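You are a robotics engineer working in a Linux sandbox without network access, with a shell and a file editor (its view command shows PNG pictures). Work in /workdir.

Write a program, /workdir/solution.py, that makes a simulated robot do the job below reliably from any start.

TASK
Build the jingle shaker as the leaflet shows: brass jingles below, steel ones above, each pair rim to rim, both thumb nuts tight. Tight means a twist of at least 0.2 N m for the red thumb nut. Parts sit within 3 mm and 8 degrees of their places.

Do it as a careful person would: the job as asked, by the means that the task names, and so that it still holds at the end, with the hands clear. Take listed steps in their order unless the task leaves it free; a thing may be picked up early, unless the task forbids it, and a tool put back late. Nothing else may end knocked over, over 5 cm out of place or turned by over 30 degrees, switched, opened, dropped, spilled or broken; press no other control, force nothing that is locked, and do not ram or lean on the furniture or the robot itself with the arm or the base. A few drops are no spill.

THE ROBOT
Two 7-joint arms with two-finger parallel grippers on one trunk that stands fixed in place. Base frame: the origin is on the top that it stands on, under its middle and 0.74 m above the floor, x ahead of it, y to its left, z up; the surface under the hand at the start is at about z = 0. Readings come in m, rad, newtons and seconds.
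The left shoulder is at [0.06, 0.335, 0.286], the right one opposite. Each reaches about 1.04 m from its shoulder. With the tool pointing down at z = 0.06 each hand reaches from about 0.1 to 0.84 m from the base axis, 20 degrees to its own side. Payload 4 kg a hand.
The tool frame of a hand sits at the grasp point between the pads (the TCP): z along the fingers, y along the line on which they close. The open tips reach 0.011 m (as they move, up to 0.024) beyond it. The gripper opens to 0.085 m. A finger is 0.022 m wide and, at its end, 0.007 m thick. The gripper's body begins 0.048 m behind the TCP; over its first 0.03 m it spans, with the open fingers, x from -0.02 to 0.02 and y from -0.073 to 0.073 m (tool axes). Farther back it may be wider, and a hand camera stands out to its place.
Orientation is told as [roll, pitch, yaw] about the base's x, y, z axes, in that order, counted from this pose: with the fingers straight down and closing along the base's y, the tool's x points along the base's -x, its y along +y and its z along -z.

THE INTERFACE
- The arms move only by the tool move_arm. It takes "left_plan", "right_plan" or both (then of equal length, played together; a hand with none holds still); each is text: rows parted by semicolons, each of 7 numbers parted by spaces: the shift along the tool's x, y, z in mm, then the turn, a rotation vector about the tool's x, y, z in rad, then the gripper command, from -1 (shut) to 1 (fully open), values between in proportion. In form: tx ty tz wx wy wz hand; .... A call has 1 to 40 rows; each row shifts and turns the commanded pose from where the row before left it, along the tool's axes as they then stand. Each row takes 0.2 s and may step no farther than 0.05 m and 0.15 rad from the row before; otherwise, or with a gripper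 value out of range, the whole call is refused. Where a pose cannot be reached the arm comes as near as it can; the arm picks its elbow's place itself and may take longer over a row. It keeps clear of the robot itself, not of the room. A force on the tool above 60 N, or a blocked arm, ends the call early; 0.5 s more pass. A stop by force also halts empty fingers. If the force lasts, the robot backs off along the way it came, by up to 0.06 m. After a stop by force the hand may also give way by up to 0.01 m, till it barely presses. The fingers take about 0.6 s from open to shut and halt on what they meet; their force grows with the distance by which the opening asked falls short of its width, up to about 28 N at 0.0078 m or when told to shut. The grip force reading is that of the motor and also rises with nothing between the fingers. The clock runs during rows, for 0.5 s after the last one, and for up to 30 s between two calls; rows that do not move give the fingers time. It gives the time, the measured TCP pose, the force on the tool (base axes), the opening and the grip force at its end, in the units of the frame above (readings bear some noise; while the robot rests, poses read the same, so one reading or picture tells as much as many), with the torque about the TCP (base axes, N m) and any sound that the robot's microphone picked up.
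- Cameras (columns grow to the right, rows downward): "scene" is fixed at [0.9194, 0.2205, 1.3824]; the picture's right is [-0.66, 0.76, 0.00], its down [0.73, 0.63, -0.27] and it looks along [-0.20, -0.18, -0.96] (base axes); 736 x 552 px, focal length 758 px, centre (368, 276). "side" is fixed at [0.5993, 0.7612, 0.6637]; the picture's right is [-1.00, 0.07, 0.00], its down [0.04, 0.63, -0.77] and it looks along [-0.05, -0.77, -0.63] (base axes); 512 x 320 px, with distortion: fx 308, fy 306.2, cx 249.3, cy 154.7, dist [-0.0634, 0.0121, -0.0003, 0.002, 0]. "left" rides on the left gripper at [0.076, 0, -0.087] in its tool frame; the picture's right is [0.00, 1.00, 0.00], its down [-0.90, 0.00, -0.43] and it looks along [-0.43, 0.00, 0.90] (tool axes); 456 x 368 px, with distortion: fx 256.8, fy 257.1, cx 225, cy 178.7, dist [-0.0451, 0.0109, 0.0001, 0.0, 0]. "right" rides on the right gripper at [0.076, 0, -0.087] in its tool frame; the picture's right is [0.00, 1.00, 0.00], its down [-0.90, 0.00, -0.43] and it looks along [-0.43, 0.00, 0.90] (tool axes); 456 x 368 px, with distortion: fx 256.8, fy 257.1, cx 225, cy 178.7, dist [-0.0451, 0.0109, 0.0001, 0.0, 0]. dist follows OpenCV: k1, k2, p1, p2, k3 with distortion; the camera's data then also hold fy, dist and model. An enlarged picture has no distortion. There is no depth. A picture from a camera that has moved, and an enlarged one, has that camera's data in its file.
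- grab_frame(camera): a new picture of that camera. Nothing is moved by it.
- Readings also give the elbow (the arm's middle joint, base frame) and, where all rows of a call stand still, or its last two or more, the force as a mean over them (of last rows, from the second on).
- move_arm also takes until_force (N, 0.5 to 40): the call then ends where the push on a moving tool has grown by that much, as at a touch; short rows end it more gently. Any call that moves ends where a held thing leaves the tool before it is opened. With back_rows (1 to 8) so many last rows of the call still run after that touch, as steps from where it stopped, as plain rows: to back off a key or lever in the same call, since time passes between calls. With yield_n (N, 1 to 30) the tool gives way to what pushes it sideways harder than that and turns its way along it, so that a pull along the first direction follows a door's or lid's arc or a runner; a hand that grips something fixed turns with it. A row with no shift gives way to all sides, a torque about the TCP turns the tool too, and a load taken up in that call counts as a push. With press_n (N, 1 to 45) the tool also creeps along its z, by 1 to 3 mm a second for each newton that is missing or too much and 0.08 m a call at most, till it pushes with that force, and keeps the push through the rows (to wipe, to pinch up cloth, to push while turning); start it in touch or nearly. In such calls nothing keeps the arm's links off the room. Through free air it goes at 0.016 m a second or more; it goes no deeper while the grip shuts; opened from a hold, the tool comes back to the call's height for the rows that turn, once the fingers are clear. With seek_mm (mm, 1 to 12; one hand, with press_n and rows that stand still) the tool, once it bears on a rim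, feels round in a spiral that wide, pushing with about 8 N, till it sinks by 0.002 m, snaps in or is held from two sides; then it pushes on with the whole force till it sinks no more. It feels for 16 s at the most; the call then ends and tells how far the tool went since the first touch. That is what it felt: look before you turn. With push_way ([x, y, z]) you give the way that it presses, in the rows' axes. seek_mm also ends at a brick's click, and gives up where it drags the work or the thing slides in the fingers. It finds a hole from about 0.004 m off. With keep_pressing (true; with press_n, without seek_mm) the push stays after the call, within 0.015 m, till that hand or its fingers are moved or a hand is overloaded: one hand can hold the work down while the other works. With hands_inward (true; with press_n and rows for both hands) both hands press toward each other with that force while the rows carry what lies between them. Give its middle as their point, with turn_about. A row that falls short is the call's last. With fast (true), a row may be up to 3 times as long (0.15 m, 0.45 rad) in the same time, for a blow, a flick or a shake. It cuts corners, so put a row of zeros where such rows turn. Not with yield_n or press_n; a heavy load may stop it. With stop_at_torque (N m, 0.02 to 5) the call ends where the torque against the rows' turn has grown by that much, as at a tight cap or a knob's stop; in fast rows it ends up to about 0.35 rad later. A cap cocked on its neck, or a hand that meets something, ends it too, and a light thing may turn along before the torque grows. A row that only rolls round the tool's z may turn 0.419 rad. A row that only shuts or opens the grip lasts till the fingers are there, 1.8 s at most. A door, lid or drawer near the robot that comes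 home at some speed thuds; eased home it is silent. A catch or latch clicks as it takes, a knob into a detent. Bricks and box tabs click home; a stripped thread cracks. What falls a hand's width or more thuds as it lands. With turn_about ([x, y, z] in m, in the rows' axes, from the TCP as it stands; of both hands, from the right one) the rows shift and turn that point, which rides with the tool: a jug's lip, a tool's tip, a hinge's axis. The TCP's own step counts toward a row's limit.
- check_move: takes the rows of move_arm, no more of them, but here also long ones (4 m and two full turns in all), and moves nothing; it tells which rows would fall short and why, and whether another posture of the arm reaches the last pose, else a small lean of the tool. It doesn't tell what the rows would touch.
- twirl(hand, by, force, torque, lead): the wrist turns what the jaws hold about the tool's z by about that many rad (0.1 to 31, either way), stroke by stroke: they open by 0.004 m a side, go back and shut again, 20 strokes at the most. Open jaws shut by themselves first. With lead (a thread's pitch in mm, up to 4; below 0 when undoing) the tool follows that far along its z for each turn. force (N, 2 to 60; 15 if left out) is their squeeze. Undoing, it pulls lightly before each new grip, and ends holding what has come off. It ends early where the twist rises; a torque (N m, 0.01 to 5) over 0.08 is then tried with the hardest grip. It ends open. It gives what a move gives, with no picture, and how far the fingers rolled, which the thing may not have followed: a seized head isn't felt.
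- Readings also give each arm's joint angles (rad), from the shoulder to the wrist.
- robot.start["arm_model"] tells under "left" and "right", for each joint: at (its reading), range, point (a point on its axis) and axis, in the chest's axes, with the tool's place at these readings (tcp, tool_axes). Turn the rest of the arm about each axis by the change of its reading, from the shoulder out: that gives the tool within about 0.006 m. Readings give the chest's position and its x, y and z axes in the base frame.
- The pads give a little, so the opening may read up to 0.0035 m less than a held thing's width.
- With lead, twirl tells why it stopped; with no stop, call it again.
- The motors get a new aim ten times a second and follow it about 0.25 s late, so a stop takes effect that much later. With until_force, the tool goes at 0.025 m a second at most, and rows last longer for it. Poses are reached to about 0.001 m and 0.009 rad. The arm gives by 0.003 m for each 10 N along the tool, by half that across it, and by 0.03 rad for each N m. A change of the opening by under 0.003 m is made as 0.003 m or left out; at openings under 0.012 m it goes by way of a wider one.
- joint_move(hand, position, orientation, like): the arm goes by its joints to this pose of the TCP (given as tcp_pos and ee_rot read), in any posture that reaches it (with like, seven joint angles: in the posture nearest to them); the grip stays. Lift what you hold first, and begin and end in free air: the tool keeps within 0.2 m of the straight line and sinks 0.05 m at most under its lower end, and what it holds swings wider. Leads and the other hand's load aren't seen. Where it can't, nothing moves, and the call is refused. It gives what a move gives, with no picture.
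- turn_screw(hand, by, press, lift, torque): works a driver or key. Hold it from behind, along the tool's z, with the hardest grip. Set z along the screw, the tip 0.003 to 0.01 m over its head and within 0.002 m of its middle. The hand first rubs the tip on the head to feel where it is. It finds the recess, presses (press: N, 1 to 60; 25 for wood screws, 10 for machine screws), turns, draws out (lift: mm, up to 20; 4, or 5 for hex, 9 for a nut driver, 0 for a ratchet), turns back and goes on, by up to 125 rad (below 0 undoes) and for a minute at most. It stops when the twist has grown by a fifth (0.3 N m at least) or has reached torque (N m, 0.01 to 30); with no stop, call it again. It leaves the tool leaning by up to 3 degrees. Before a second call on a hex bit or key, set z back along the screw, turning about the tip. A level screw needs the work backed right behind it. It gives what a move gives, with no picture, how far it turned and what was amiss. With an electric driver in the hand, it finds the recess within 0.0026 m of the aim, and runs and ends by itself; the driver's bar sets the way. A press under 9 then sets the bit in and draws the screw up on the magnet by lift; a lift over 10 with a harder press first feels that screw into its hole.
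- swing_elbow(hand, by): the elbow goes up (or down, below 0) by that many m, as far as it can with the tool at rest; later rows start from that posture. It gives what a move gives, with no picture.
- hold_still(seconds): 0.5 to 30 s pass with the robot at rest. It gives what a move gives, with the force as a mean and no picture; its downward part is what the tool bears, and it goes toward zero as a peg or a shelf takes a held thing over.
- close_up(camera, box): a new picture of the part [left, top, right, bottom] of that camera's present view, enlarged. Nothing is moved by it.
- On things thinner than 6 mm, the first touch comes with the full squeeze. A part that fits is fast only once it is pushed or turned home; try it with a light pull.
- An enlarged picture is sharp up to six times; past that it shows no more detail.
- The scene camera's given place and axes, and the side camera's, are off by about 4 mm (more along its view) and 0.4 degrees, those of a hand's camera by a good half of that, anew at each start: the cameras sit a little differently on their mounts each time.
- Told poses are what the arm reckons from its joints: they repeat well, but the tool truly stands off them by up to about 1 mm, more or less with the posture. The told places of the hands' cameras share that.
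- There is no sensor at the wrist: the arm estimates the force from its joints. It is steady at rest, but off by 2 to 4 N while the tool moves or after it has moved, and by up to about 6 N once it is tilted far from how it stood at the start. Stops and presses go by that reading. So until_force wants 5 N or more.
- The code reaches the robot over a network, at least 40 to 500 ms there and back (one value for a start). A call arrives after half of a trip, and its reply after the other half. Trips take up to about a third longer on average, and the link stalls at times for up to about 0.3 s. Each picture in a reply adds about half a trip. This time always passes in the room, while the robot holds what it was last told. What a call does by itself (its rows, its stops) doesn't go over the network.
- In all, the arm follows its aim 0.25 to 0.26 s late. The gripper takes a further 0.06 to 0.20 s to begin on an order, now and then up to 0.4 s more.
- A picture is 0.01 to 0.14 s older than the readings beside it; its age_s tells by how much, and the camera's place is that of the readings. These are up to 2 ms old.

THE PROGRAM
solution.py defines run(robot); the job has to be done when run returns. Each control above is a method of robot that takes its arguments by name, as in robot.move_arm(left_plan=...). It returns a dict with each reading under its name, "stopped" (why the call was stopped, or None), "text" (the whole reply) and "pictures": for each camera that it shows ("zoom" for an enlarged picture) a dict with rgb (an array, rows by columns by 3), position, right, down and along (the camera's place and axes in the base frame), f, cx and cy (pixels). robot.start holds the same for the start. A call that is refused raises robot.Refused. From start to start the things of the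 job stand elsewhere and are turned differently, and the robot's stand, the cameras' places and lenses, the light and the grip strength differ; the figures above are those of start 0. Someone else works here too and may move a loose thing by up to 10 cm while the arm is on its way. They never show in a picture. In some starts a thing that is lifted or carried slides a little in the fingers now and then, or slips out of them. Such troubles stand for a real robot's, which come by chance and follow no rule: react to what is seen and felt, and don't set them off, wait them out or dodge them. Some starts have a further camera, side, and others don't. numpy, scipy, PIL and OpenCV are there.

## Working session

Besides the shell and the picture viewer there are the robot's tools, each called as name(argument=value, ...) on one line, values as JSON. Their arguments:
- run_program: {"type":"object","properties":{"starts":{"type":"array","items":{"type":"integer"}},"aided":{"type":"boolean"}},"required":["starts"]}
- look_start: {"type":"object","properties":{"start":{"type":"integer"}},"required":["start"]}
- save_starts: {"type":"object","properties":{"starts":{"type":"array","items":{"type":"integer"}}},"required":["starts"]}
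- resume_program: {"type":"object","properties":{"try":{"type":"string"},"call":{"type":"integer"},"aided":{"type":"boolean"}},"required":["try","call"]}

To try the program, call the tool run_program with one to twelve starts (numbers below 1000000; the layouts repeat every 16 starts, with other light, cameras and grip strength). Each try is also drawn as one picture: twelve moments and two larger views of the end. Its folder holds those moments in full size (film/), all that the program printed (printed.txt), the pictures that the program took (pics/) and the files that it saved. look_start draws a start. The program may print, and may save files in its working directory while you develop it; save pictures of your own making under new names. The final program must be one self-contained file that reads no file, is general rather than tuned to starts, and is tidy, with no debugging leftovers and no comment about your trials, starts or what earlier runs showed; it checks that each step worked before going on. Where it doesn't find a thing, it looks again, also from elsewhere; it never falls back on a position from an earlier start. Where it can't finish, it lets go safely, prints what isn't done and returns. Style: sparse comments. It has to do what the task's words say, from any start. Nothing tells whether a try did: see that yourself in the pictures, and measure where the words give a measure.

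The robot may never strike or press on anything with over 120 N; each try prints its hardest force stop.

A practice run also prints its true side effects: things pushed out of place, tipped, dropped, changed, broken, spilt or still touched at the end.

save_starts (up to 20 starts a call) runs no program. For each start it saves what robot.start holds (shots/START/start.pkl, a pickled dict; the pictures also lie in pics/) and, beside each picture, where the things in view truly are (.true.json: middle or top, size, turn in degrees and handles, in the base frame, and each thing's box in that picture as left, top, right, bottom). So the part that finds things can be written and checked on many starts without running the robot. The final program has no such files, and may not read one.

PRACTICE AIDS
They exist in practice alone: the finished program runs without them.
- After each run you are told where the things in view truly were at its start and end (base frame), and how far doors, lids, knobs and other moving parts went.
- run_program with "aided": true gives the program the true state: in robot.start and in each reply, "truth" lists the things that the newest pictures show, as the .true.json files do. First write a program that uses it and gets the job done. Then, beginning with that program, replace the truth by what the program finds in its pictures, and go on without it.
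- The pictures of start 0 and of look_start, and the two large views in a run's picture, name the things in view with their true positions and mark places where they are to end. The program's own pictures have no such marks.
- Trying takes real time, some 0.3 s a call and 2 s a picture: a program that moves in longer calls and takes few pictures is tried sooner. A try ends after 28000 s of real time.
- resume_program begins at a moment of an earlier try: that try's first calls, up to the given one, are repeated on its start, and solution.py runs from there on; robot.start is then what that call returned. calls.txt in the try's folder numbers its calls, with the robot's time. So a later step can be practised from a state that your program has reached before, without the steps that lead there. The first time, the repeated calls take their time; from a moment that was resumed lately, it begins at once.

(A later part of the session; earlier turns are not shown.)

```bash
cd /workdir && sed -n 1,300p src/i_job.py
```

```text
class Job(Bench):
    def goal(self, seat):
        return seat.carried(self.frame.p, self.frame.R)

    def berth(self, arm, goal, hold, steady=0.1):
        """Cost and hand pose for letting go of a held part at a goal."""
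        floor = 0.0 if goal.kind == "rail" else goal.p[2] - goal.shape.below
        obstacles = self.obstacles(arm, neighbour=False)
        return rank(arm, alike(goal), hold, grip_width(hold) + 0.008, obstacles, floor, steady=steady)

    def grasp(self, arm, part, hold, steady=0.1):
        obstacles = self.obstacles(arm, part, neighbour=False)
        return rank(arm, alike(part), hold, grip_width(part) + part.shape.gap, obstacles, floor_under(part), True, steady)

    def way(self, part, goal, pitches=(0.0, 0.17, -0.17, 0.33, -0.33, 0.5)):
        """The cheapest way to take a part to a goal: its cost, the arm and the hold."""
        ways = []
        offsets = (0.0, 0.03, -0.03, 0.06, -0.06) if part.kind == "rail" else (0.0,)
        for arm, pitch, offset in itertools.product(self.arms, PINCH if lies_flat(part) else pitches, offsets):
            cost = 4 * min(pitch ** 2, 0.5) + 400 * offset ** 2
            if all(cost < known[0] for known in ways):
                hold = holding(part, pitch, offset)
                for step, p, R in (self.grasp(arm, part, hold), self.berth(arm, goal, hold)):
                    cost += step + self.clash(arm, p, R)
                ways.append((cost, arm, hold))
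        return min(ways, key=lambda way: way[0])

    def free_spots(self, part):
        """Poses for a part on the bare table, near the middle and apart from each other."""
        room = ndimage.distance_transform_edt(self.bare) * CELL
        for ball in self.obstacles(self.arms[0], neighbour=False):
            near = np.abs(GRID[:, 0, 0] - ball[0]) < 0.2
            room[near] = np.minimum(room[near], np.linalg.norm(GRID[near] - ball[:2], axis=-1) - ball[3])
        merit = np.minimum(room, part.shape.half[0] + 0.05) - 0.1 * np.linalg.norm(GRID - [0.52, 0.0], axis=-1)
        spots = []
        for _ in range(5):
            cell = np.unravel_index(merit.argmax(), merit.shape)
            spots.append(part.placed(np.r_[GRID[cell], part.shape.below], self.frame.R))
            merit[np.linalg.norm(GRID - GRID[cell], axis=-1) < 0.07] = -1
        return spots

    def next_carry(self, part, goal):
        """The arm and hold for a part's next carry, and a spot on the table if it can't go straight to its goal."""
        cost, arm, hold = self.way(part, goal)
        LOG.say("way", cost, arm.name, hold.p, hold.tilt)  # dev
        if cost < 10:
            return arm, hold, None
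        spots, steep = self.free_spots(part), (1.0, 1.15, -0.55, -0.7)
        if part.kind in ("spacer", "nut") and part.tilt > 1.2 and not part.laid:
            lying = [(spot.placed(spot.p * FLAT + part.shape.half[0] * UP + part.shape.below / 2 * across(heading(a)),
                                  turn(-np.pi / 2 * heading(a))), spot)
                     for spot in spots for a in np.arange(6 if part.kind == "spacer" else 12) * np.pi / 6]
            relays = [(self.way(*pair, steep)[0], self.way(part, pair[0], (1.57,)), pair[0]) for pair in lying]
        else:
            pitches = (0.0, 0.33, -0.33, 0.6) + (steep if part.tilt > 0.6 else ())
            relays = [(self.way(spot, goal)[0], self.way(part, spot, pitches), spot) for spot in spots]
        onward, way, spot = min(relays, key=lambda relay: relay[0] + relay[1][0])
        LOG.say("relay", way[0], onward, way[1].name, way[2].p, way[2].tilt, spot.p, spot.R[:, 2])  # dev
        if min(cost, way[0]) > 2 * HOPELESS:
            raise Setback("the %s cannot be reached" % part.kind)
        return (arm, hold, None) if cost < way[0] + onward + 5 else (*way[1:], spot)

    def inspect(self, rough):
        """Looks closely at a thing from the survey and puts what is found in its place."""
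        distance, span = (0.3, 0.03) if rough.kind == "rail" else (0.21, 0.014)
        costs = [vantage(arm, rough.middle, distance, self.obstacles(arm, neighbour=False))[0]
                 + 10 * size(rough.p - arm.shoulder) for arm in self.arms]
        self.loose.remove(rough)
        self.duds.append(rough)
        if min(costs) > HOPELESS:
            return None
        arm = self.arms[int(np.argmin(costs))]
        self.look(arm, rough.middle, distance)
        view = arm.photo(rough.middle, rough.shape.half[0] + span + 0.005)
        part = locate(view, rough, span)
        LOG.fit("inspect", part, view, rough)  # dev
        part.colour, part.checked, part.laid = paint_of(view, part), True, rough.laid
        seated = any(size(self.goal(seat).middle - part.middle) < 0.008 for seat in self.stack)
        if part.score < 0.55 or seated:
            return None
        self.loose = [old for old in self.loose if old.colour != part.colour or size(old.middle - part.middle) > 0.012]
        self.loose.append(part)
        self.duds.pop()
        return part

    def stray(self):
        """The part that was lost, if it has fallen on the frame."""
        top = max([BAR_TOP] + [part.p[2] for part in self.stack if part.kind == "rail"])
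        for s in (0.028, -0.028, 0.084, -0.084) + (PINS if self.lost.kind == "nut" else ()):
            rough = self.goal(self.lost.placed(s * X + (top + self.lost.shape.below) * UP, EYE3, 0.0))
            if size((rough.p - self.lost.p) * FLAT) < 0.15 and rough.kind != "rail":
                rough.perch = top
                self.loose.append(rough)
                part = self.inspect(rough)
                if part:
                    return part
        self.lost = None
        return None

    def fetch(self, seat):
        """A loose part for a seat: a jingle that lies the wrong way up only if there is no other."""
        def doubt(part):
            misses = sum(size((dud.middle - part.middle) * FLAT) < 0.012 for dud in self.duds)
            return (1.0 if part.checked and part.kind != seat.kind else 0.1 * misses) + max(0.62 - part.score, 0)

        stray = self.lost and self.stray()
        if stray:
            return stray
        for effort, limit in enumerate((0.0, 0.15, 1.5)):
            if effort:
                self.survey(effort == 2)
            rough = [part for part in self.loose if part.colour == seat.colour and doubt(part) <= limit]
            rough.sort(key=lambda part: 10 * doubt(part) + size(part.p - self.frame.p) - 0.2 * part.checked)
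            for each in rough[:8]:
                part = self.inspect(each) if each in self.loose else None
                if part and (part.kind, part.colour) == (seat.kind, seat.colour):
                    return part
        upside_down = [part for part in self.loose if part.colour == seat.colour and part.checked]
        if upside_down:
            return max(upside_down, key=lambda part: part.p[2] - 0.05 * part.tilt)
        raise Setback("no %s %s is to be found" % (seat.colour, seat.kind))

    def pick(self, arm, part, hold):
        _, p, R = self.grasp(arm, part, hold)
        self.make_room(arm, p, R)
        arm.opening = grip_width(part) + part.shape.gap
        self.travel(arm, p + 0.04 * UP, R, part)
        arm.go(p + 0.04 * UP, R, rest=1)
        view = arm.photo(part.middle, part.shape.half[0] + 0.014)
        self.loose.remove(part)
        seen = find_again(view, part, 0.005)
        LOG.fit("before pick", seen, view, part)  # dev
        if seen.score < 0.5:
            raise Setback("the %s is not where it was" % part.kind)
        part = seen.placed(R=turn(swing(seen.R[:, 2], UP)) @ seen.R) if seen.tilt < 0.04 else seen
        _, p, R = self.grasp(arm, part, hold, steady=5.0)
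        if lies_flat(part):
            p = self.pinch(arm, part, hold, p, R)
        else:
            arm.go(p + 0.03 * UP, R, 0.01)
            arm.go(p, R, 0.005, rest=1, touch=True, until_force=12)
            if arm.stopped or arm.p[2] > p[2] + 0.0025:
                self.rests = np.vstack([self.rests, self.snag(arm)])
                raise Setback("the fingers met something beside the %s" % part.kind)
            arm.jaws(0.0)
        if abs(arm.width - grip_width(part)) > 0.0035:
            raise Setback("the fingers did not close on the %s" % part.kind)
        arm.held = hold.placed(hold.p + (part.within(p, R).middle - hold.middle) * [1, 0, 1])
        arm.go(arm.aim_p + 0.02 * UP, step=0.006)

    def snag(self, arm):
        """Obstacles that stand for whatever the fingertips have met."""
        tips = [[0.0, side * (arm.width / 2 + 0.005), tip_reach(arm.width)] for side in (-1, 1)]
        return balls(arm.p + np.array(tips) @ arm.R.T, 0.0)

    def pinch(self, arm, part, hold, p, R):
        """Catches a dome that lies flat with the pads' lower corners, pressed down and closed lightly."""
        p = np.r_[p[:2], hand_pose(part.placed(np.r_[part.p[:2], floor_under(part) + 0.0006], R @ hold.R), hold)[0][2]]
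        arm.go(p + 0.015 * UP, R, 0.01)
        arm.jaws(0.0475)
        arm.settle(p + 0.004 * UP, R)
        arm.go(p - 0.003 * UP, R, 0.002, rest=1, touch=True)
        arm.go(np.r_[p[:2], arm.p[2] - 0.001], R, 0.002, rest=1, touch=True)
        arm.jaws(0.0415)
        arm.go(p + 0.008 * UP, R, 0.002, rest=1, touch=True)
        if arm.squeeze < 1.5:
            raise Setback("the fingers slid over the dome")
        return p

    def drag(self, rail, goal):
        """Draws a hemmed-in rail sideways, with the fingertips on its top."""
        self.loose.remove(rail)
        shift = min((k * 0.045 * unit(rail.R[:, 1] * FLAT) for k in (-1, 1)),
                    key=lambda shift: self.way(rail.placed(rail.p + shift), goal)[0])
        holds = [rail.placed(tip_reach(0.05) * UP, tool(np.pi / 2, pitch).T) for pitch in (0.0, 0.25, -0.25)]
        (_, p, R), arm = min(((rank(arm, alike(rail), hold, 0.05, self.obstacles(arm, neighbour=False), 0.0), arm)
                              for arm in self.arms for hold in holds), key=lambda option: option[0][0])
        LOG.say("NOTE drag", _, arm.name, shift)  # dev
        self.make_room(arm, p, R)
        arm.opening = 0.05
        self.travel(arm, p + 0.015 * UP, R)
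        arm.go(p - 0.004 * UP, R, 0.002, rest=1, touch=True, until_force=12)
        arm.go(arm.p - 0.0025 * UP, R, 0.002, touch=True)
        arm.go(arm.aim_p + shift, R, 0.005, touch=True)
        self.rise(arm)
        self.loose.append(rail.placed(rail.p + shift))

    def see_hold(self, arm, view=None):
        """Measures how a part sits in the hand; gives how far it has slid and swung."""
        guess = arm.held.carried(arm.p, arm.R)
        view = view or arm.photo(guess.middle, guess.shape.half[0] + 0.012)
        part = find_held(view, guess, arm.R)
        LOG.fit("hold", part, view, guess)  # dev
        if part.score < 0.4:
            raise Setback("the %s does not show in the hand" % part.kind)
        arm.held = part.within(arm.p, arm.R)
        return size(part.p - guess.p), size(part.R[:, 2] - guess.R[:, 2])

    def put_down(self, arm, goal=None):
        """Sets what the arm holds on the bare table."""
        goal = goal or min(self.free_spots(arm.held), key=lambda spot: self.berth(arm, spot, arm.held)[0])
        _, p, R = self.berth(arm, goal, arm.held)
        self.make_room(arm, p, R)
        self.travel(arm, p + 0.03 * UP, R)
        arm.go(p + 0.03 * UP, R, rest=1)
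        with contextlib.suppress(Setback):
            self.see_hold(arm)
        _, p, R = self.berth(arm, goal, arm.held, steady=5.0)
        arm.go(p + 0.01 * UP, R, 0.01)
        arm.go(p + 0.0003 * UP, R, 0.003, rest=1, touch=True, until_force=10)
        part = arm.held.carried(arm.p, arm.R).placed(score=1.0)
        part.laid, part.perch = True, 0.0
        self.let_go(arm)
        self.loose.append(part)

    def meeting(self, giver, hold):
        """Poses in which the two hands face each other, fingers crosswise, with the held part between them."""
        options, away = [], giver.held.R[:, 2] * np.sign(giver.held.R[2, 2])
        for x, angle, sign in itertools.product((0.5, 0.56), np.arange(24) * np.pi / 12, (-1, 1)):
            R = turn(angle * Y) @ turn(swing(away, -giver.side * Y))
            p, wide = [x, 0.0, 0.32] - R @ giver.held.p, sign * unit(R[:, 1] * [1, 0, 1])
            S = np.column_stack([wide, np.cross(giver.side * Y, wide), giver.side * Y])
            poses = (p, R), (other_way_up(giver.held.carried(p, R)).p - S @ hold.p, S)
            options.append((sum(arm.strain(q, T) + crowding(q[None], T[None], hand_boxes(0.06), balls(self.leaflet, 0.04))[0]
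                                for arm, (q, T) in zip((giver, self.other(giver)), poses)), poses))
        LOG.say("NOTE meeting", min(o[0] for o in options))  # dev
        return min(options, key=lambda option: option[0])[1]

    def turn_over(self, part):
        """Picks a part up and passes it to the other hand, which takes it from its underside; gives that arm."""
        pitches = PINCH if lies_flat(part) else np.pi * (part.kind == "nut") + np.array([0.0, 0.3, -0.3])
        ways = [(arm, holding(part, pitch), np.sin(pitch) ** 2) for arm in self.arms for pitch in pitches]
        giver, hold, _ = min(ways, key=lambda way: self.grasp(way[0], part, way[1])[0] + way[2])
        self.pick(giver, part, hold)
        self.rise(giver)
        self.see_hold(giver)
        taker, hold = self.other(giver), holding(other_way_up(giver.held), 0.0)
        (p, R), (q, S) = self.meeting(giver, hold)
        self.travel(giver, p - 0.08 * R[:, 2], R)
        taker.opening = grip_width(part) + 0.02
        self.travel(taker, q - 0.08 * S[:, 2], S)
        giver.settle(p, R)
        taker.go(q, S, 0.005, rest=1, until_force=15)
        taker.jaws(0.0)
        if abs(taker.width - grip_width(part)) < 0.0035:
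            giver.held, taker.held = None, hold
        free = giver if taker.held else taker
        free.jaws(grip_width(part) + 0.02)
        for arm in (free, self.other(free)):
            arm.go(arm.aim_p - 0.08 * arm.aim_R[:, 2], step=0.02)
        if free is taker:
            raise Setback("the other hand missed the %s" % part.kind)
        return taker

    def let_go(self, arm):
        arm.held = None
        arm.jaws(min(arm.width + 0.009, 0.085))
        self.rise(arm)

    def rise(self, arm):
        height = SAFE + lowest(arm.aim_R, envelope(arm.width, arm.held))
        if arm.aim_p[2] < height - 0.002:
            arm.go(np.r_[arm.aim_p[:2], height], step=0.014, rest=1)

    def sight(self, arm, seat):
        """From just beside the post, measures both the frame and the part in the hand."""
        for _ in range(3):
            cost, p, R = self.berth(arm, self.goal(seat), arm.held, steady=1.0)
            if cost > HOPELESS:
                self.put_down(arm)
                raise Setback("the %s cannot be put on as it is held" % seat.kind)
            self.make_room(arm, p, R)
            back, side = unit(R[:, 0] * FLAT), unit(R[:, 1] * FLAT)
            p = np.r_[p[:2], SAFE + lowest(R, envelope(arm.width, arm.held))]
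            offsets = [0.04 * back + k * 0.045 * side + 0.035 * UP for k in (-1, 1)] if seat.kind == "rail" else [-0.027 * back]
            p = min((p + offset for offset in offsets), key=lambda q: arm.strain(q, R) + size(q - arm.shoulder))
            self.travel(arm, p, R)
            arm.go(p, R, rest=1)
            before, wide = self.frame, arm.photo()
            try:
                self.frame = self.sight_frame(wide.without(arm.load()))
            except Setback:
                self.survey()
                continue
            if size(self.frame.world(0.1 * X) - before.world(0.1 * X)) + size(self.frame.p - before.p) > 0.012:
                continue
            if seat.kind == "rail":
                self.see_hold(arm, wide)
                post = BOLTS[int(self.frame.R[:, 0] @ back > 0)]
            else:
                self.see_hold(arm)
                post = seat.p[0]
            close = arm.photo(self.frame.world(post * X + post_top(seat) * UP), 0.025)
            views = [view.without(arm.load(0.001)) for view in (wide, close)]
            self.frame = refine(views, self.frame, **ON_TABLE)
            LOG.fit("post", self.frame, views[1], before)  # dev
            if seat.kind == "rail":
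                self.sight_other_bolt(arm, p - 0.14 * back, R, post)
            return
        raise Setback("the frame is not to be seen from the hand")
```

```bash
cd /workdir && sed -n 301,600p src/i_job.py; cat src/z_log.py
```

```text
    def sight_other_bolt(self, arm, p, R, post):
        """Corrects the frame's heading about the bolt just measured, from a pose where the other one shows."""
        self.travel(arm, p, R)
        arm.go(p, R, rest=1)
        view = arm.photo(self.frame.world(-post * X + BOLT_TOP * UP), 0.025).without(arm.load())
        seen, pivot = refine([view], match(view, self.frame, 0.01), **ON_TABLE), self.frame.world(post * X)
        span = np.sign(post) * (pivot - seen.world(-post * X))
        LOG.fit("bolt", seen, view, self.frame)  # dev
        LOG.say("NOTE bolt", seen.score, size(span), np.degrees(wrap(bearing(span) - bearing(self.frame.R[:, 0]))))  # dev
        if seen.score > 0.45 and abs(size(span) - 2 * abs(post)) < 0.002:
            self.frame = self.frame.placed(pivot - post * unit(span), turn(UP * bearing(span)))

    def thread(self, arm, seat, nudge):
        """Lowers the held part over the tip of its post; tells whether it went on."""
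        _, p, R = self.berth(arm, self.goal(seat), arm.held, steady=5.0)
        mouth = p[2] + (R @ arm.held.p)[2] + (0.0042 if seat.kind == "dome" else -seat.shape.below)
        level = np.r_[p[:2], p[2] + post_top(seat) - mouth] + nudge
        depth = {"nut": 0.004, "rail": 0.006}.get(seat.kind, 0.008)
        arm.go(np.r_[level[:2], arm.aim_p[2]], R, 0.02)
        arm.settle(level + 0.003 * UP, R, 0.01)
        arm.go(level - depth * UP, R, 0.002, rest=1, touch=True, until_force=14)
        if seat.kind == "rail" and not arm.stopped:
            # A closing spiral centres the bolts in the holes, so the rail passes the ledge where their threads end.
            spiral = [(level - depth * UP + 0.00007 * k * heading(k * np.pi / 4), R) for k in range(31, 0, -1)]
            depth = 0.019
            arm.play(spiral + arm.path(spiral[-1], (level - depth * UP, R), 0.002), touch=True, until_force=14)
        blocked = arm.stopped or arm.p[2] > level[2] - depth + 0.0017
        shift, swung = self.see_hold(arm)
        if blocked or shift > 0.002 or swung > (0.03 if seat.kind == "rail" else 0.1):
            LOG.say("NOT ON", blocked, shift, swung)  # dev
            if seat.kind == "nut" and self.has_caught(arm, seat):
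                return True
            self.rise(arm)
            return False
        if seat.kind != "nut":
            height = max(p[2] + 0.0005, post_top(seat) + 0.0015 - 0.048)
            arm.go(np.r_[level[:2], height], R, 0.005, rest=1, touch=True, until_force=14)
            if arm.p[2] > height + 0.004:
                LOG.say("STUCK", arm.p[2] - height)  # dev
                self.rise(arm)
                return False
        return True

    def has_caught(self, arm, seat):
        """Whether the frame follows a light pull on the held nut, as it does once the thread has taken."""
        low, rail = arm.p, self.goal(SEATS[-3])
        arm.go(low + 0.008 * UP, step=0.004, rest=1, touch=True)
        view = arm.photo().without(arm.load())
        raised = rail.placed(rail.p + 0.004 * UP, rail.R @ turn(-0.025 * np.sign(seat.p[0]) * Y))
        down, up = (refine([view], guess, **ON_TABLE).score for guess in (rail, raised))
        LOG.say("NOTE caught", view.n, down, up)  # dev
        if up > down:
            arm.go(low, step=0.002, rest=1, touch=True)
        return up > down

    def is_seated(self, arm, seat, looks=(None, 0.9)):
        """Whether a seat is filled, judged from where the hand stands and then from elsewhere."""
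        for roll in looks:
            if roll is not None:
                self.look(arm, self.goal(seat).middle, 0.28 if seat.kind == "rail" else 0.2, roll)
                self.frame = self.sight_frame(arm.photo())
            goal = self.goal(seat)
            view = arm.photo(goal.middle, seat.shape.half[0] + 0.012)
            part = find_again(view, goal, 0.003)
            LOG.fit("seat", part, view, goal)  # dev
            if seat.kind == "dome":
                cup = find_again(view, Body("cup", goal.p - 0.0006 * UP), 0.003)
                LOG.fit("  rival", cup, None, goal)  # dev
                part = best([part, cup])
            level = part.tilt < 0.14 and abs(part.R[2, 0]) * part.shape.half[0] < 0.003
            if part.kind == seat.kind and part.score > 0.45 and size(part.p - goal.p) < 0.004 and level:
                return True
        return False

    def mount(self, seat):
        """Brings one part to its seat."""
        if self.unsure and self.is_seated(self.unsure, seat, (0.0, 0.9)):
            return
        self.unsure = None
        for _ in range(4):
            part = self.fetch(seat)
            if part.kind != seat.kind or part.tilt > 2.1:
                arm = self.turn_over(part)
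                break
            if part.kind == "rail" and part.p[2] < 0.022 and self.way(part, self.goal(seat))[0] > 15:
                self.drag(part, self.goal(seat))
                continue
            arm, hold, spot = self.next_carry(part, self.goal(seat))
            self.pick(arm, part, hold)
            if spot is None:
                break
            self.put_down(arm, spot)
        else:
            raise Setback("the %s is out of reach" % seat.kind)
        for attempt in range(6):
            self.sight(arm, seat)
            self.unsure = arm
            if self.thread(arm, seat, 0.0008 * heading(1.7 * attempt) * (attempt > 1)):
                self.let_go(arm)
                if self.is_seated(arm, seat):
                    return
                raise Setback("the %s is not in its place" % seat.kind)
        raise Setback("the %s does not go on" % seat.kind)

    def stances(self, seat, handholds):
        """The arm that best turns a nut and its pose, and where and how the other hand steadies the frame."""
        nut, options = self.goal(seat), []
        sweep_of_camera = balls(line(nut.p + 0.15 * UP, nut.p + 0.23 * UP, 3)[0], 0.125)
        for arm in self.arms:
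            helper = self.other(arm)
            cost, p, R = rank(arm, alike(nut), holding(nut, 0.0), 0.04, self.obstacles(arm, neighbour=False), 0.0)
            obstacles = np.vstack([self.obstacles(helper, neighbour=False), sweep_of_camera, arm.spheres(p, R)])
            for (order, handhold), pitch in itertools.product(enumerate(handholds), (0.0, 0.2, -0.2, 0.4, -0.4)):
                body = self.goal(handhold)
                more, q, S = rank(helper, alike(body), holding(body, pitch), grip_width(body) + body.shape.gap, obstacles, 0.0)
                near = over(-gap_between(arm.spheres(p, R), helper.spheres(q, S)), -0.08, 0.04)
                options.append((cost + more + near + pitch ** 2 + 8 * order, arm, (p, R), handhold, (q, S)))
        LOG.say("stances", sorted((round(float(o[0]), 1), o[1].name, o[3].kind) for o in options)[:3])  # dev
        return min(options, key=lambda option: option[0])[1:]

    def reach_round(self, arm, seat, p, R):
        """Brings the open fingers round a nut on its bolt, or round the handle; gives the hand's place."""
        goal = self.goal(seat)
        arm.opening = grip_width(seat) + seat.shape.gap
        self.travel(arm, p + 0.03 * UP, R)
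        arm.go(p + 0.03 * UP, R, rest=1)
        if seat.kind == "nut":
            p = p + self.see_nut(arm, seat).p - goal.p
        arm.go(p + 0.018 * UP, R, 0.01)
        arm.go(p, R, 0.004, rest=1, touch=True, until_force=12)
        if arm.stopped or arm.p[2] > p[2] + 0.003:
            raise Setback("the fingers met something at the %s" % seat.kind)
        return p

    def see_nut(self, arm, seat):
        goal = self.goal(seat)
        view = arm.photo(goal.middle, 0.032)
        nut = best(find_again(view, goal.placed(np.r_[goal.p[:2], z]), 0.012) for z in (0.105, 0.1085, 0.112))
        LOG.fit("nut", nut, view, goal)  # dev
        if nut.score < 0.45:
            raise Setback("the nut is not where it was")
        seat.p[2] = nut.p[2]
        return nut

    def stroke(self, arm, p, R, ends, step, torque):
        """Rolls the open hand to one angle, grips the nut and turns it to another; gives the arm's clearance at both."""
        arm.opening = grip_width(SEATS[-1]) + 0.009
        back = ends[0] - rotvec(R.T @ arm.aim_R)[2]
        arm.play(arm.rolled(back) + [(p, R @ turn(UP * ends[0]))], touch=True)
        clear = arm.clearance()
        arm.opening = 0.0
        arm.play(arm.rolled(ends[1] - ends[0], step), touch=True, stop_at_torque=torque)
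        if arm.width < grip_width(SEATS[-1]) - 0.004:
            raise Setback("the fingers lost the nut")
        return clear, arm.clearance()

    def run_down(self, arm, p, R, travel):
        """Turns a nut home and on, till it resists hard or the fingers slip; strokes grow while the elbow stays clear."""
        ends, turned = np.array([-0.4, 0.4]), 0.0
        while turned * LEAD < travel + 0.0006:
            clear = self.stroke(arm, p - min(turned * LEAD, travel) * UP, R, ends, 0.41, 2.2 * TIGHT)
            if arm.stopped:
                break
            turned += ends[1] - ends[0]
            ends = np.clip(ends + [-0.4, 0.4] * (np.array(clear) > 0.04), -1.2, 1.2)

    def withstands(self, arm, p, R):
        """Whether a nut stops a slow stroke with more than the twist that counts as tight."""
        for end in (0.3, 0.4, 0.35):
            self.stroke(arm, p, R, (-end, end), 0.08, 1.2 * TIGHT)
            if "torque" in (arm.stopped or ""):
                return True
        return False

    def tighten(self, seat, handholds):
        arm = self.stances(seat, handholds)[0]
        self.look(arm, self.frame.world(0.05 * UP), 0.26)
        self.frame = self.sight_frame(arm.photo(self.frame.world(0.05 * UP), 0.15))
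        arm, (p, R), handhold, helper_pose = self.stances(seat, handholds)
        helper, offset, proofs = self.other(arm), p - self.goal(seat).p, 0
        handholds.sort(key=lambda each: each is handhold)
        self.park(arm)
        self.reach_round(helper, handhold, *helper_pose)
        helper.jaws(0.0)
        for _ in range(6):
            p = self.reach_round(arm, seat, self.goal(seat).p + offset, R)
            travel = max(seat.p[2] - NUT_HOME, 0.0)
            self.run_down(arm, p, R, travel)
            proofs = proofs + 1 if self.withstands(arm, p - travel * UP, R) else 0
            LOG.say("NOTE proofs", proofs, travel)  # dev
            self.let_go(arm)
            if proofs == 2:
                break
        nut = self.see_nut(arm, seat)
        self.park(arm)
        self.let_go(helper)
        if not proofs or nut.p[2] > NUT_HOME + 0.002:
            raise Setback("the nut is not tight")

    def free_hands(self):
        """Lets go of the frame, and sets down what is still held."""
        for arm in self.arms:
            arm.read(self.robot.hold_still(seconds=0.5))
            if arm.held and arm.width < grip_width(arm.held) - 0.005:
                self.lost, arm.held = arm.held.carried(arm.p, arm.R), None
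            if not arm.held and arm.squeeze > 0.8:
                arm.jaws(min(max(arm.opening, arm.width + 0.008), 0.085))
            with contextlib.suppress(Setback):
                self.rise(arm)
        for arm in self.arms:
            if arm.held:
                self.put_down(arm)

    def persist(self, step, *args, tries=7):
        for attempt in range(tries):
            try:
                if attempt:
                    self.free_hands()
                    self.survey()
                return step(*args)
            except (Setback, self.robot.Refused) as trouble:
                last = trouble
                print("Setback:", trouble)
        raise Setback(last)

    def prepare(self):
        self.wake()
        self.survey()
        for arm in self.arms[::-1]:
            self.calibrate(arm)
        self.align_scene()

    def build(self):
        self.persist(self.prepare)
        for seat in SEATS[len(self.stack):]:
            LOG.state(self)  # dev
            LOG.say("=== SEAT", len(self.stack), seat.colour, seat.kind, seat.p, "t", LOG.t)  # dev
            self.lost, self.unsure, self.duds = None, None, []
            self.persist(self.mount, seat)
            self.stack.append(seat.placed(seat.p.copy()))
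        far, near = self.stack[-2:]
        for nut, handholds in ((near, [far]), (far, [HANDLE, near])):
            LOG.say("=== TIGHTEN t", LOG.t); LOG.state(self)  # dev
            with contextlib.suppress(Setback):
                self.persist(self.tighten, nut, handholds, tries=4)
                self.tight += 1

    def leave(self):
        self.free_hands()
        self.park_both()


def post_top(seat):
    return PIN_TOP if seat.kind in ("cup", "dome") else BOLT_TOP


def run(robot):
    job = Job(robot)
    with contextlib.suppress(Setback):
        job.build()
    for _ in range(3):
        with contextlib.suppress(Setback, robot.Refused):
            job.leave()
            break
    missing = ["%s %s" % (seat.colour, seat.kind) for seat in SEATS[len(job.stack):]]
    if missing or job.tight < 2:
        print("Not done. Parts not put on: %s. Nuts not tight: %d." % (", ".join(missing) or "none", 2 - job.tight))
    else:
        print("The shaker is built and both nuts are tight.")
import pickle, time as _time
np.set_printoptions(suppress=True, linewidth=220, precision=4)
import builtins
_out=open('log.txt','w')
def print(*a):
    builtins.print(*a,file=_out,flush=True)
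    if str(a[0]).startswith(('Setback','The shaker','Not done')): builtins.print(*a)
class _Log:
    def __init__(s): s.n=0; s.f=None; s.calls=0; s.t=0
    def move(s,a,reply,miss,twist):
        s.t=reply['t']; s.calls+=1
        extra={k:v for k,v in reply.items() if not(k.startswith(('left','right','chest','stopped','stops so')) or k in('t','text','truth','pictures'))}
        print('   ',a.name[0],reply['t'],a.p,'e',np.round(miss*1000,1),np.round(twist*1000).astype(int),'F',a.force,'Tz',a.torque[2],'w',a.width,a.squeeze,'q',np.round(a.joints,1),'ed %.0f gap %.0f'%(1000*size(a.elbow-a.posture(a.p,a.R)[1]),1000*(gap_between(a.spheres()[10:30],balls(a.hazards,0))+0.008 if len(a.hazards) else 1)),(a.stopped or '')[:90],extra or '')
    def say(s,*a): print(*[np.round(x,4) if isinstance(x,(float,np.floating,np.ndarray)) else x for x in a])
    def pic(s,**d):
        if s.f is None: s.f=open('log.pkl','wb')
        pickle.dump(d,s.f); s.f.flush(); print('  pic',s.n,d.get('tag','')); s.n+=1
LOG=_Log()
def _view(s,arm,view):
    s.v=view; view.n=s.n
    d=dict(position=view.told_p,right=view.told_R[:,0],down=view.told_R[:,1],along=view.told_R[:,2],f=view.f[0],fy=view.f[1],cx=view.c[0]+.5,cy=view.c[1]+.5,dist=view.dist,jpg=cv2.imencode('.jpg',view.rgb.astype(np.uint8),[1,96,cv2.IMWRITE_JPEG_SAMPLING_FACTOR,cv2.IMWRITE_JPEG_SAMPLING_FACTOR_444])[1],mount=view.mount,n=s.n)
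    if arm: d.update(hand=arm.name,tcp=arm.p,R=arm.R,w=arm.width)
    if s.f is None: s.f=open('log.pkl','wb')
    pickle.dump(d,s.f); s.f.flush(); s.n+=1
def _fit(s,tag,b,view,ref):
    print('  FIT',tag,'#%s'%(view.n if view else '-'),b.kind,b.colour,'score %.2f'%b.score,np.round(b.p*1000,1),'d',np.round((b.middle-ref.middle)*1000,1),'tilt %.1f'%np.degrees(b.tilt),'yaw %.2f'%np.degrees(bearing(b.R[:,0])) if b.kind in('rail','frame') else '')
    if view:
        pickle.dump(dict(fit=tag,n=view.n,kind=b.kind,colour=b.colour,p=b.p,R=b.R,score=b.score,ref_p=ref.p,ref_R=ref.R,ref_kind=ref.kind,stack=[(x.kind,x.p) for x in b.stack]),s.f); s.f.flush()
_Log.view=_view; _Log.fit=_fit
def _state(s,J):
    d=dict(t=s.t,mounts=[a.mount for a in J.arms],frame=(J.frame.p,J.frame.R),n=len(J.stack),scene=J.scene_mount,rests=J.rests,leaflet=J.leaflet)
    pickle.dump(d,open('state_%02d_%d.pkl'%(len(J.stack),s.t),'wb'))
_Log.state=_state
```

```bash
cd /workdir && cat src/e_locate.py src/f_survey.py
```

```text
COLOUR_KINDS = {"brass": ("cup", "dome"), "steel": ("cup", "dome"), "black": ("spacer",), "red": ("nut",),
                "yellow": ("rail",), "green": ("rail",)}
LEANING = [(0.25, 8), (0.5, 8), (0.8, 12), (1.15, 16)]
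# Likely and less likely tilts of a resting part, each with the number of directions to try.
TILTS = {"cup": ([(0.0, 1)], LEANING), "dome": ([(0.0, 1)], LEANING), "spacer": ([(0.0, 1), (np.pi / 2, 17)], LEANING),
         "nut": ([(0.0, 1), (np.pi, 1)], LEANING + [(np.pi / 2, 32), (2.3, 12), (2.8, 8)])}
ON_TABLE = dict(shift=[0.002, 0.002, 1e-6], spin=[1e-6, 1e-6, 0.01])


def best(bodies):
    return max(bodies, key=lambda body: body.score)


def guesses(view, rough, leaning):
    """Poses in which a part may rest on the line of sight to its rough place."""
    for kind in COLOUR_KINDS[rough.colour]:
        if kind == "rail":
            leans = [a * X for a in (-0.4, 0.4)] + [a * Y for a in np.arange(-4, 5) * 0.08] if leaning else [0 * X]
            turns = [rough.R @ turn(UP * a) @ turn(lean) for a in np.arange(-7, 8) * 0.012 for lean in leans]
        else:
            leans = [tilt * heading(2 * np.pi * k / n) for tilt, n in TILTS[kind][leaning] for k in range(n)]
            turns = [body.R for lean in leans for body in spins(Body(kind, 0 * UP, turn(lean)))]
        for R, floor in itertools.product(turns, (0.0, TRAY_TOP) + (() if kind in ("nut", "spacer") else (0.021,))):
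            body = Body(kind, 0 * UP, R, rough.colour)
            body.perch = rough.perch
            height = rough.perch + floor + body.middle[2] - body.hull()[:, 2].min()
            yield body.placed(view.slide(rough.middle, height) - body.middle)


def fit_part(views, part):
    spin = [0.1, 0.03, 0.02] if part.kind == "rail" else [0.08, 0.08, 0.2 * (part.kind == "nut")]
    return refine(views, part, 0.002, spin, part.R, (5.0, 3.0, 2.0, 1.5))


def locate(view, rough, span):
    """The pose of the part that shows near a rough place: likely tilts first, then others, then finer steps."""
    found = rough.placed(score=0.0)
    for leaning, step in ((False, 0.0), (True, 0.0), (True, 0.15), (True, 0.15), (True, 0.08)):
        if step:
            matches = [match(view, found.placed(R=found.R @ turn(step * heading(a))), 0.004) for a in range(6)]
        else:
            matches = sorted((match(view, body, span) for body in guesses(view, rough, leaning)), key=lambda m: -m.score)
        fits = [fit_part([view], body) for body in [m for m in matches if paint_of(view, m)][:6]]
        found = best([found] + [fit for fit in fits if paint_of(view, fit)])
        if found.score > 0.7:
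            break
    return found


def paint_of(view, part):
    """The colour that a part shows, or None if it shows none that parts of its kind come in."""
    lo, hi = part.bounds()
    uv = view.px(part.world(lattice(0.8 * lo + 0.2 * hi, 0.2 * lo + 0.8 * hi, (8, 8, 3))))
    if not view.shows(uv).any():
        return None
    r, g, b = np.log(view.sample(view.rgb, uv[view.shows(uv)]) + 4).T
    if part.kind == "nut":
        return "red" if np.mean((r - g > 0.25) & (g - b < 0.6 * (r - g))) > 0.6 else None
    if part.kind == "spacer":
        return "black" if np.mean((np.ptp([r, g, b], axis=0) < 0.65) & (g < np.log(155))) > 0.6 else None
    if part.kind == "rail":
        return "green" if np.median(g - r) > 0.15 else "yellow"
    if abs(unit(view.p - part.p) @ part.R[:, 2]) < 0.3:
        return None
    return "brass" if np.median(r - b) > 0.45 else "steel"


def spins(part):
    return [part.placed(R=part.R @ turn(UP * a)) for a in ((0, 0.21, 0.42) if part.kind == "nut" else (0,))]


def find_again(view, part, span):
    return best(fit_part([view], match(view, guess, span)) for guess in spins(part))


def find_held(view, part, R):
    """The pose of a part between the pads of a hand with axes R; it may have slid or swung there."""
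    axes = np.column_stack([np.cross(R[:, 1], part.R[:, 2]), R[:, 1], part.R[:, 2]])
    spin = [0.03, 0.06, {"nut": 0.2, "rail": 0.01}.get(part.kind, 0.0)]

    def fit(guess):
        return refine([view], guess, [0.002, 0.001, 0.002], spin, axes, (5.0, 3.0, 2.0, 1.5))

    found = best(fit(match(view, guess, 0.002, R)) for guess in spins(part))
    if found.score < 0.65:
        step = 0.04 if part.kind == "rail" else 0.15
        swung = (guess.placed(R=turn(a * step * R[:, 1]) @ guess.R) for guess in spins(part) for a in range(-5, 6))
        matches = sorted((match(view, guess, 0.012, R[:, [0, 2, 1]]) for guess in swung), key=lambda m: -m.score)
        found = best([found] + [fit(guess) for guess in matches[:4]])
    return found
CELL = 0.0025
GRID = np.stack(np.meshgrid(np.arange(-0.1, 1.0, CELL), np.arange(-0.75, 0.75, CELL), indexing="ij"), -1)
LEAFLET = np.array([[-0.17 * t, y, z] for t in np.linspace(0, 1, 12) for y in np.linspace(-0.21, 0.21, 16)
                    for z in (0.27 * t, 0.0)])


def colour_maps(view):
    """Which pixels have which colour, after balancing on the green table."""
    rgb = cv2.GaussianBlur(view.rgb, (0, 0), 0.7)
    r, g, b = np.moveaxis(np.log(rgb + 4), -1, 0)
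    table = (g - r > 0.08) & (g - r < 0.33) & (g - b > -0.1) & (g - b < 0.3) & (g > 4)
    if table.mean() > 0.03:
        cast = [np.median((g - r)[table]) - 0.2, 0.0, np.median((g - b)[table]) - 0.125]
        rgb = rgb * np.exp(np.array(cast) + np.log(140) - np.median(g[table])).astype(np.float32)
    h, s, v = cv2.split(cv2.cvtColor(rgb, cv2.COLOR_RGB2HSV))
    r, g, b = cv2.split(rgb)
    chroma = np.hypot(1.8 * (g - r), (r + g) / 2 - b) / (v + 10)
    around = cv2.medianBlur(np.clip(v, 1, 255).astype(np.uint8), 51)
    dark = np.clip((0.9 - v / around) / 0.25, 0, 1) * np.clip((0.38 - chroma) / 0.12, 0, 1)
    return {"red": ((h < 14) | (h > 335)) & (s > 0.25) & (v > 40),
            "brass": (h > 36) & (h < 70) & (s > 0.56),
            "yellow": (h > 42) & (h < 70) & (s > 0.2),
            "green": ((g - r > 38) | (s > 0.33) & (v > 60)) & (h > 100) & (h < 165),
            "table": (h > 100) & (h < 190) & (s > 0.1) & (s < 0.36),
            "black": np.maximum(dark, (chroma < 0.16) & (g - r < 12) & (b > r - 6) & (v < 170)),
            "steel": (v >= 95) & ((s < 0.12) | (s < 0.3) & (h > 185) & (h < 300)),
            "white": (v > 120) & (s < 0.22) & ((h < 100) | (h > 190) | (s < 0.08))}


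def stencil(reach, yaw):
    ticks = np.arange(-int(reach / CELL), int(reach / CELL) + 1) * CELL
    x, y = np.meshgrid(ticks, ticks, indexing="ij")
    return x * np.cos(yaw) + y * np.sin(yaw), y * np.cos(yaw) - x * np.sin(yaw)


def slab(x, y, x0, x1, half):
    return (x > x0) & (x < x1) & (np.abs(y) < half)


class Chart:
    """A view's colours laid out on the table, where templates are tried."""

    def __init__(self, view, z=0.02):
        self.view, self.z = view, z
        self.uv = view.px(np.dstack([GRID, np.full(GRID.shape[:2], z)]))
        self.seen = view.shows(self.uv).astype(np.float32)
        self.maps = {name: view.sample(m.astype(np.float32), self.uv) for name, m in colour_maps(view).items()}

    def share(self, colour, region, seen):
        """For each cell, how much of the region round it has a colour; what isn't seen counts a little against."""
        kernel = region.astype(np.float32) / region.sum()
        return (cv2.filter2D(colour * seen, -1, kernel, borderType=cv2.BORDER_CONSTANT)
                / (0.15 + 0.85 * cv2.filter2D(seen, -1, kernel, borderType=cv2.BORDER_CONSTANT)))

    def seen_without(self, clouds):
        return self.view.without(clouds).shows(self.uv).astype(np.float32)

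    def best_pose(self, score, yaws, allowed=1.0):
        top = (-1.0, None, None)
        for yaw in yaws:
            scores = score(yaw) * allowed
            cell = np.unravel_index(scores.argmax(), scores.shape)
            if scores[cell] > top[0]:
                top = float(scores[cell]), np.r_[GRID[cell], self.z], yaw
        return top

    def search(self, score, period, allowed):
        yaw = self.best_pose(score, np.arange(0, period, 0.12), allowed)[2]
        return self.best_pose(score, yaw + np.arange(-3, 4) * 0.025, allowed)

    def leaflet(self, towards):
        """The score of the leaflet's lower edge, and points on the card and its foot."""
        white, table = self.maps["white"], self.maps["table"]

        def score(yaw):
            x, y = stencil(0.26, yaw)
            facing = (towards[:2] - GRID) @ heading(yaw)[:2] > 0.6 * np.linalg.norm(towards[:2] - GRID, axis=-1)
            return facing * (self.share(white - table, slab(x, y, -0.04, 0, 0.21), self.seen)
                             + self.share(table - white, slab(x, y, -0.04, 0.03, 0.24) & ~slab(x, y, -1, 0, 0.21),
                                          self.seen)) / 2
        value, p, yaw = self.search(score, 2 * np.pi, 1.0)
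        return value, p * FLAT + LEAFLET @ turn(UP * yaw).T

    def frame(self, allowed):
        red, table = self.maps["red"], self.maps["table"]

        def score(yaw):
            x, y = stencil(0.23, yaw)
            return (self.share(red, slab(x, y, 0.13, 0.212, 0.012), self.seen)
                    - self.share(red, slab(x, y, 0.1, 0.23, 0.03) & ~slab(x, y, 0.125, 0.218, 0.018), self.seen)
                    + self.share(1 - table - red, slab(x, y, -0.123, 0.123, 0.021), self.seen)
                    - self.share(1 - table, slab(x, y, -0.14, 0.22, 0.04) & ~slab(x, y, -0.128, 1, 0.027), self.seen) / 2) / 2
        value, p, yaw = self.search(score, 2 * np.pi, allowed)
        return Body("frame", p * FLAT, turn(UP * yaw)).placed(score=value)

    def rails(self, colour, allowed, clouds):
        paint, seen = self.maps[colour], self.seen_without(clouds)

        def score(yaw):
            x, y = stencil(0.145, yaw)
            return (self.share(paint, slab(x, y, -0.124, 0.124, 0.015), seen)
                    - self.share(paint, slab(x, y, -0.14, 0.14, 0.03) & ~slab(x, y, -0.13, 0.13, 0.02), seen))
        value, p, yaw = self.search(score, np.pi, allowed)
        return [Body("rail", p + 0.005 * UP, turn(UP * yaw), colour).placed(score=value)] if value > 0.4 else []

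    def discs(self, colour, allowed, clouds):
        part = Body(COLOUR_KINDS[colour][0], 0 * UP, EYE3, colour)
        r, paint, seen = part.shape.half[0], self.maps[colour], self.seen_without(clouds)
        d = np.hypot(*stencil(0.04, 0))
        inner = self.share(paint * seen, d < r, np.ones_like(seen))
        scores = allowed * (inner - self.share(paint, (d > r + 0.008) & (d < r + 0.016), seen))
        scores, found = cv2.GaussianBlur(scores.astype(np.float32), (0, 0), 1.0), []
        while scores.max() > 0.3 and len(found) < 10:
            cell = np.unravel_index(scores.argmax(), scores.shape)
            found.append(part.placed(np.r_[GRID[cell], self.z] - part.middle, score=float(scores[cell])))
            scores[np.linalg.norm(GRID - GRID[cell], axis=-1) < r + 0.01] = 0
        return found

    def table(self):
        """The cells within the hull of the table's green."""
        green = ndimage.binary_opening(self.maps["table"] * self.seen > 0.5, iterations=3)
        labels, count = ndimage.label(green)
        areas = np.bincount(labels.ravel())
        cells = np.argwhere(green & (areas[labels] > 0.1 * areas[1:].max())) if count else np.zeros((1, 2))
        return cv2.fillConvexPoly(np.zeros(green.shape, np.uint8), cv2.convexHull(cells[:, ::-1].astype(np.int32)), 1) > 0
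```

```bash
cd /workdir && sed -n 590,640p runs/022_start58/log.txt | cut -c1-260; cat runs/022_start58/printed.txt | tail -20
```

```text
    r 673.9 [0.3787 0.0044 0.1437] e [ 0.6 -0.1  1.5] [-2 -2  1] F [-1.1 -0.9 -0.4] Tz -0.14 w 0.0288 0.2 q [ 0.9  0.4  0.1  1.9 -0.2  0.7  0.5] ed 11 gap 65  
  FIT seat #145 spacer black score 0.86 [379.2   6.1  79.3] d [ 0.4 -0.1 -0.7] tilt 0.0 
=== SEAT 17 green rail [0.   0.   0.09] t 673.9
  travel right [ 0.47 -0.42  0.39] cost 0.0 1
    r 677.4 [ 0.4706 -0.4207  0.3906] e [ 0.6 -0.7  0.6] [ 2  0 -3] F [-1.7 -2.2  0.4] Tz -0.01 w 0.0288 0.1 q [ 0.2  0.3  0.7  1.3 -0.2  1.6  0.2] ed 51 gap 70  
  travel left [0.2428 0.2607 0.1894] cost 0.3 1
    l 679.9 [0.2421 0.2605 0.1886] e [-0.7 -0.2 -0.8] [2 1 0] F [ 0.9  2.1 -1.5] Tz 0.06 w 0.056 0.1 q [0.5 0.1 0.1 2.3 0.  1.  0. ] ed 3 gap 417  
    l 680.9 [0.2426 0.2607 0.1889] e [-0.2 -0.  -0.5] [0 1 2] F [ 0.9  2.1 -1.6] Tz 0.06 w 0.056 0.0 q [0.5 0.1 0.1 2.3 0.  1.  0. ] ed 2 gap 417  
  FIT inspect #146 rail green score 0.85 [162.  292.1  30.3] d [ 2.  -2.8  5.3] tilt 1.0 yaw 48.12
way 3.5004 right [-0.0556  0.     -0.0056] 2.8116
  travel left [0.25  0.645 0.4  ] cost 1.9 6
    l 685.2 [0.25   0.6458 0.3996] e [ 0.   0.8 -0.4] [-2  1  1] F [-0.7  0.5 -2.2] Tz -0.04 w 0.056 0.0 q [-0.2  0.2  1.   1.4 -0.1  1.6  0.2] ed 50 gap 419  
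  travel right [0.1985 0.3324 0.0834] cost 83.3 6
    r 690.0 [0.1983 0.3324 0.1434] e [-0.2 -0.   0.2] [ 2 -2  3] F [ 0.1 -1.   0.6] Tz -0.01 w 0.0455 0.0 q [ 1.5  0.8  0.   1.2  0.2  0.8 -0.7] ed 4 gap 46  
    r 693.0 [0.1985 0.332  0.0836] e [ 0.  -0.4  0.2] [ 2 -2  3] F [-1.3 -1.6  1.3] Tz 0.04 w 0.0455 0.1 q [ 1.5  0.9  0.1  1.3  0.2  0.7 -0.7] ed 5 gap 42  
    r 694.0 [0.1986 0.3323 0.084 ] e [ 0.1 -0.1  0.6] [ 3 -1  2] F [-1.2 -1.5  1.3] Tz 0.04 w 0.0455 0.0 q [ 1.5  0.9  0.1  1.3  0.2  0.7 -0.7] ed 6 gap 42  
  FIT before pick #147 rail green score 0.84 [161.3 290.6  30.4] d [-0.6 -1.6  0.1] tilt 0.6 yaw 48.96
    r 695.2 [0.1977 0.3317 0.0728] e [ 0.6  0.1 -0.3] [-2  2  4] F [-1.  -1.3  0.1] Tz 0.07 w 0.0455 0.1 q [ 1.5  0.9  0.1  1.3  0.2  0.7 -0.7] ed 6 gap 41  
    r 696.1 [0.1978 0.3315 0.0719] e [ 0.7 -0.1 28.8] [-2  2  2] F [-2.4 -1.8 -0.3] Tz -0.05 w 0.0455 0.1 q [ 1.5  0.9  0.1  1.3  0.2  0.7 -0.7] ed 6 gap 41  
Setback: the right arm did not get where it was sent
    r 700.1 [0.197  0.3317 0.1412] e [-0.8  0.2  0.3] [1 1 0] F [ 0.5 -1.1 -0.7] Tz 0.13 w 0.0455 0.1 q [ 1.5  0.8  0.   1.2  0.2  0.9 -0.7] ed 4 gap 46  
  travel right [ 0.47 -0.42  0.39] cost 2.0 6
    r 704.9 [ 0.4671 -0.4213  0.3895] e [-2.9 -1.3 -0.5] [ 2 -2  2] F [-1.1 -1.   0.5] Tz 0.03 w 0.0455 0.0 q [ 0.3  0.3  0.7  1.3 -0.2  1.6  0.2] ed 51 gap 70  
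  travel left [0.47 0.42 0.39] cost 0.1 1
    l 707.2 [0.4704 0.4187 0.3905] e [ 0.4 -1.3  0.5] [0 2 3] F [-1.1  0.7 -1.4] Tz -0.06 w 0.056 0.0 q [ 0.2  0.3  0.7  1.3 -0.2  1.6  0.2] ed 50 gap 417  
survey False (0.9629071950912476, array([0.47 , 0.065, 0.   ]), -2.5631853071795865) True
loose green 0.97 (0.160 0.295); red 0.89 (0.150 0.065); red 0.83 (0.255 0.172);
  travel left [0.2428 0.2607 0.1894] cost 0.3 1
    l 716.9 [0.2425 0.2609 0.1888] e [-0.3  0.2 -0.6] [3 1 0] F [ 0.6  0.5 -1.1] Tz 0.0 w 0.056 0.1 q [ 0.6  0.1  0.3  2.3 -0.   1.   0. ] ed 6 gap 413  
    l 717.9 [0.243  0.261  0.1891] e [ 0.2  0.3 -0.3] [0 1 2] F [ 0.6  0.5 -1.1] Tz 0.0 w 0.056 0.0 q [ 0.6  0.1  0.3  2.3 -0.   1.   0.1] ed 6 gap 413  
  FIT inspect #149 rail green score 0.86 [162.1 292.1  30.4] d [ 2.1 -2.8  5.4] tilt 1.0 yaw 48.26
way 3.2424 right [-0.0556  0.     -0.0056] 2.8116
  travel left [0.25  0.645 0.4  ] cost 1.9 6
    l 722.2 [0.25   0.6461 0.3999] e [ 0.   1.1 -0.1] [-1  3 -3] F [-0.6  0.5 -1.9] Tz -0.1 w 0.056 0.0 q [-0.1  0.2  1.2  1.4 -0.2  1.6  0.2] ed 71 gap 414  
  travel right [0.1985 0.3325 0.0833] cost 123.8 6
    r 726.9 [0.1992 0.333  0.1404] e [ 0.7  0.5 -1. ] [-4 -5  1] F [-2.  -2.7  0.8] Tz -0.05 w 0.0455 0.1 q [ 1.5  0.8  0.1  1.2  0.2  0.8 -0.7] ed 4 gap 49  
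    r 729.9 [0.1995 0.3327 0.0832] e [ 1.   0.2 -0.1] [ 5 -2  1] F [-0.9 -1.6  1.1] Tz 0.09 w 0.0455 0.1 q [ 1.5  0.9  0.1  1.3  0.2  0.7 -0.7] ed 7 gap 45  
    r 730.9 [0.1995 0.3327 0.0832] e [ 1.   0.2 -0.1] [ 5 -2  1] F [-1.  -1.7  1.1] Tz 0.1 w 0.0455 0.1 q [ 1.5  0.9  0.1  1.3  0.2  0.7 -0.7] ed 6 gap 45  
  FIT before pick #150 rail green score 0.85 [161.5 290.8  30.4] d [-0.6 -1.3 -0. ] tilt 0.7 yaw 48.94
    r 732.2 [0.1978 0.3324 0.0727] e [ 0.6  0.5 -0.4] [ 2 -3 -3] F [-1.2 -0.3  2.3] Tz 0.0 w 0.0455 0.1 q [ 1.5  0.9  0.1  1.3  0.2  0.7 -0.7] ed 8 gap 44  
    r 737.1 [0.1974 0.3323 0.0529] e [0.2 0.4 9.8] [ 2 -3 -3] F [-1.  -1.  -0.6] Tz -0.05 w 0.0455 0.1 q [ 1.   1.3 -1.3  1.3  1.6  1.3 -1.4] ed 239 gap 1  
Setback: the right arm did not get where it was sent
    r 741.5 [0.1977 0.3322 0.1411] e [ 0.3 -0.1  0.2] [0 0 0] F [-1.5 -1.5 -1.1] Tz -0.06 w 0.0455 0.0 q [ 1.   1.2 -1.3  1.2  1.4  1.4 -1.3] ed 228 gap 14  
  elbow 0.2276 [0.1977 0.3322 0.1411]
  elbow 0.0278 [0.1979 0.3323 0.1413]
  travel right [ 0.47 -0.42  0.39] cost 6.2 6
    r 749.5 [ 0.4731 -0.4193  0.3897] e [ 3.1  0.7 -0.3] [4 1 4] F [-1.5 -0.7  1.1] Tz 0.07 w 0.0455 0.2 q [ 0.1  0.3  0.4  1.3 -0.1  1.6  0.1] ed 29 gap 75  
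  travel left [0.47 0.42 0.39] cost 0.1 1
    l 751.9 [0.4702 0.4201 0.3903] e [0.2 0.1 0.3] [ 3  3 -2] F [-1.5  0.1 -1.4] Tz 0.03 w 0.056 0.0 q [ 0.4  0.3  0.8  1.3 -0.2  1.6  0.2] ed 70 gap 411  
survey False (0.9634937047958374, array([0.47 , 0.065, 0.   ]), -2.5631853071795865) True
loose green 0.97 (0.160 0.295); red 0.89 (0.150 0.065); red 0.83 (0.255 0.172);
Setback: the right arm did not get where it was sent
Setback: the right arm did not get where it was sent
Setback: the right arm did not get where it was sent
Setback: the right arm did not get where it was sent
Setback: the right arm did not get where it was sent
Setback: the right arm did not get where it was sent
Setback: the right arm did not get where it was sent
Not done. Parts not put on: green rail, red nut, red nut. Nuts not tight: 2.
```

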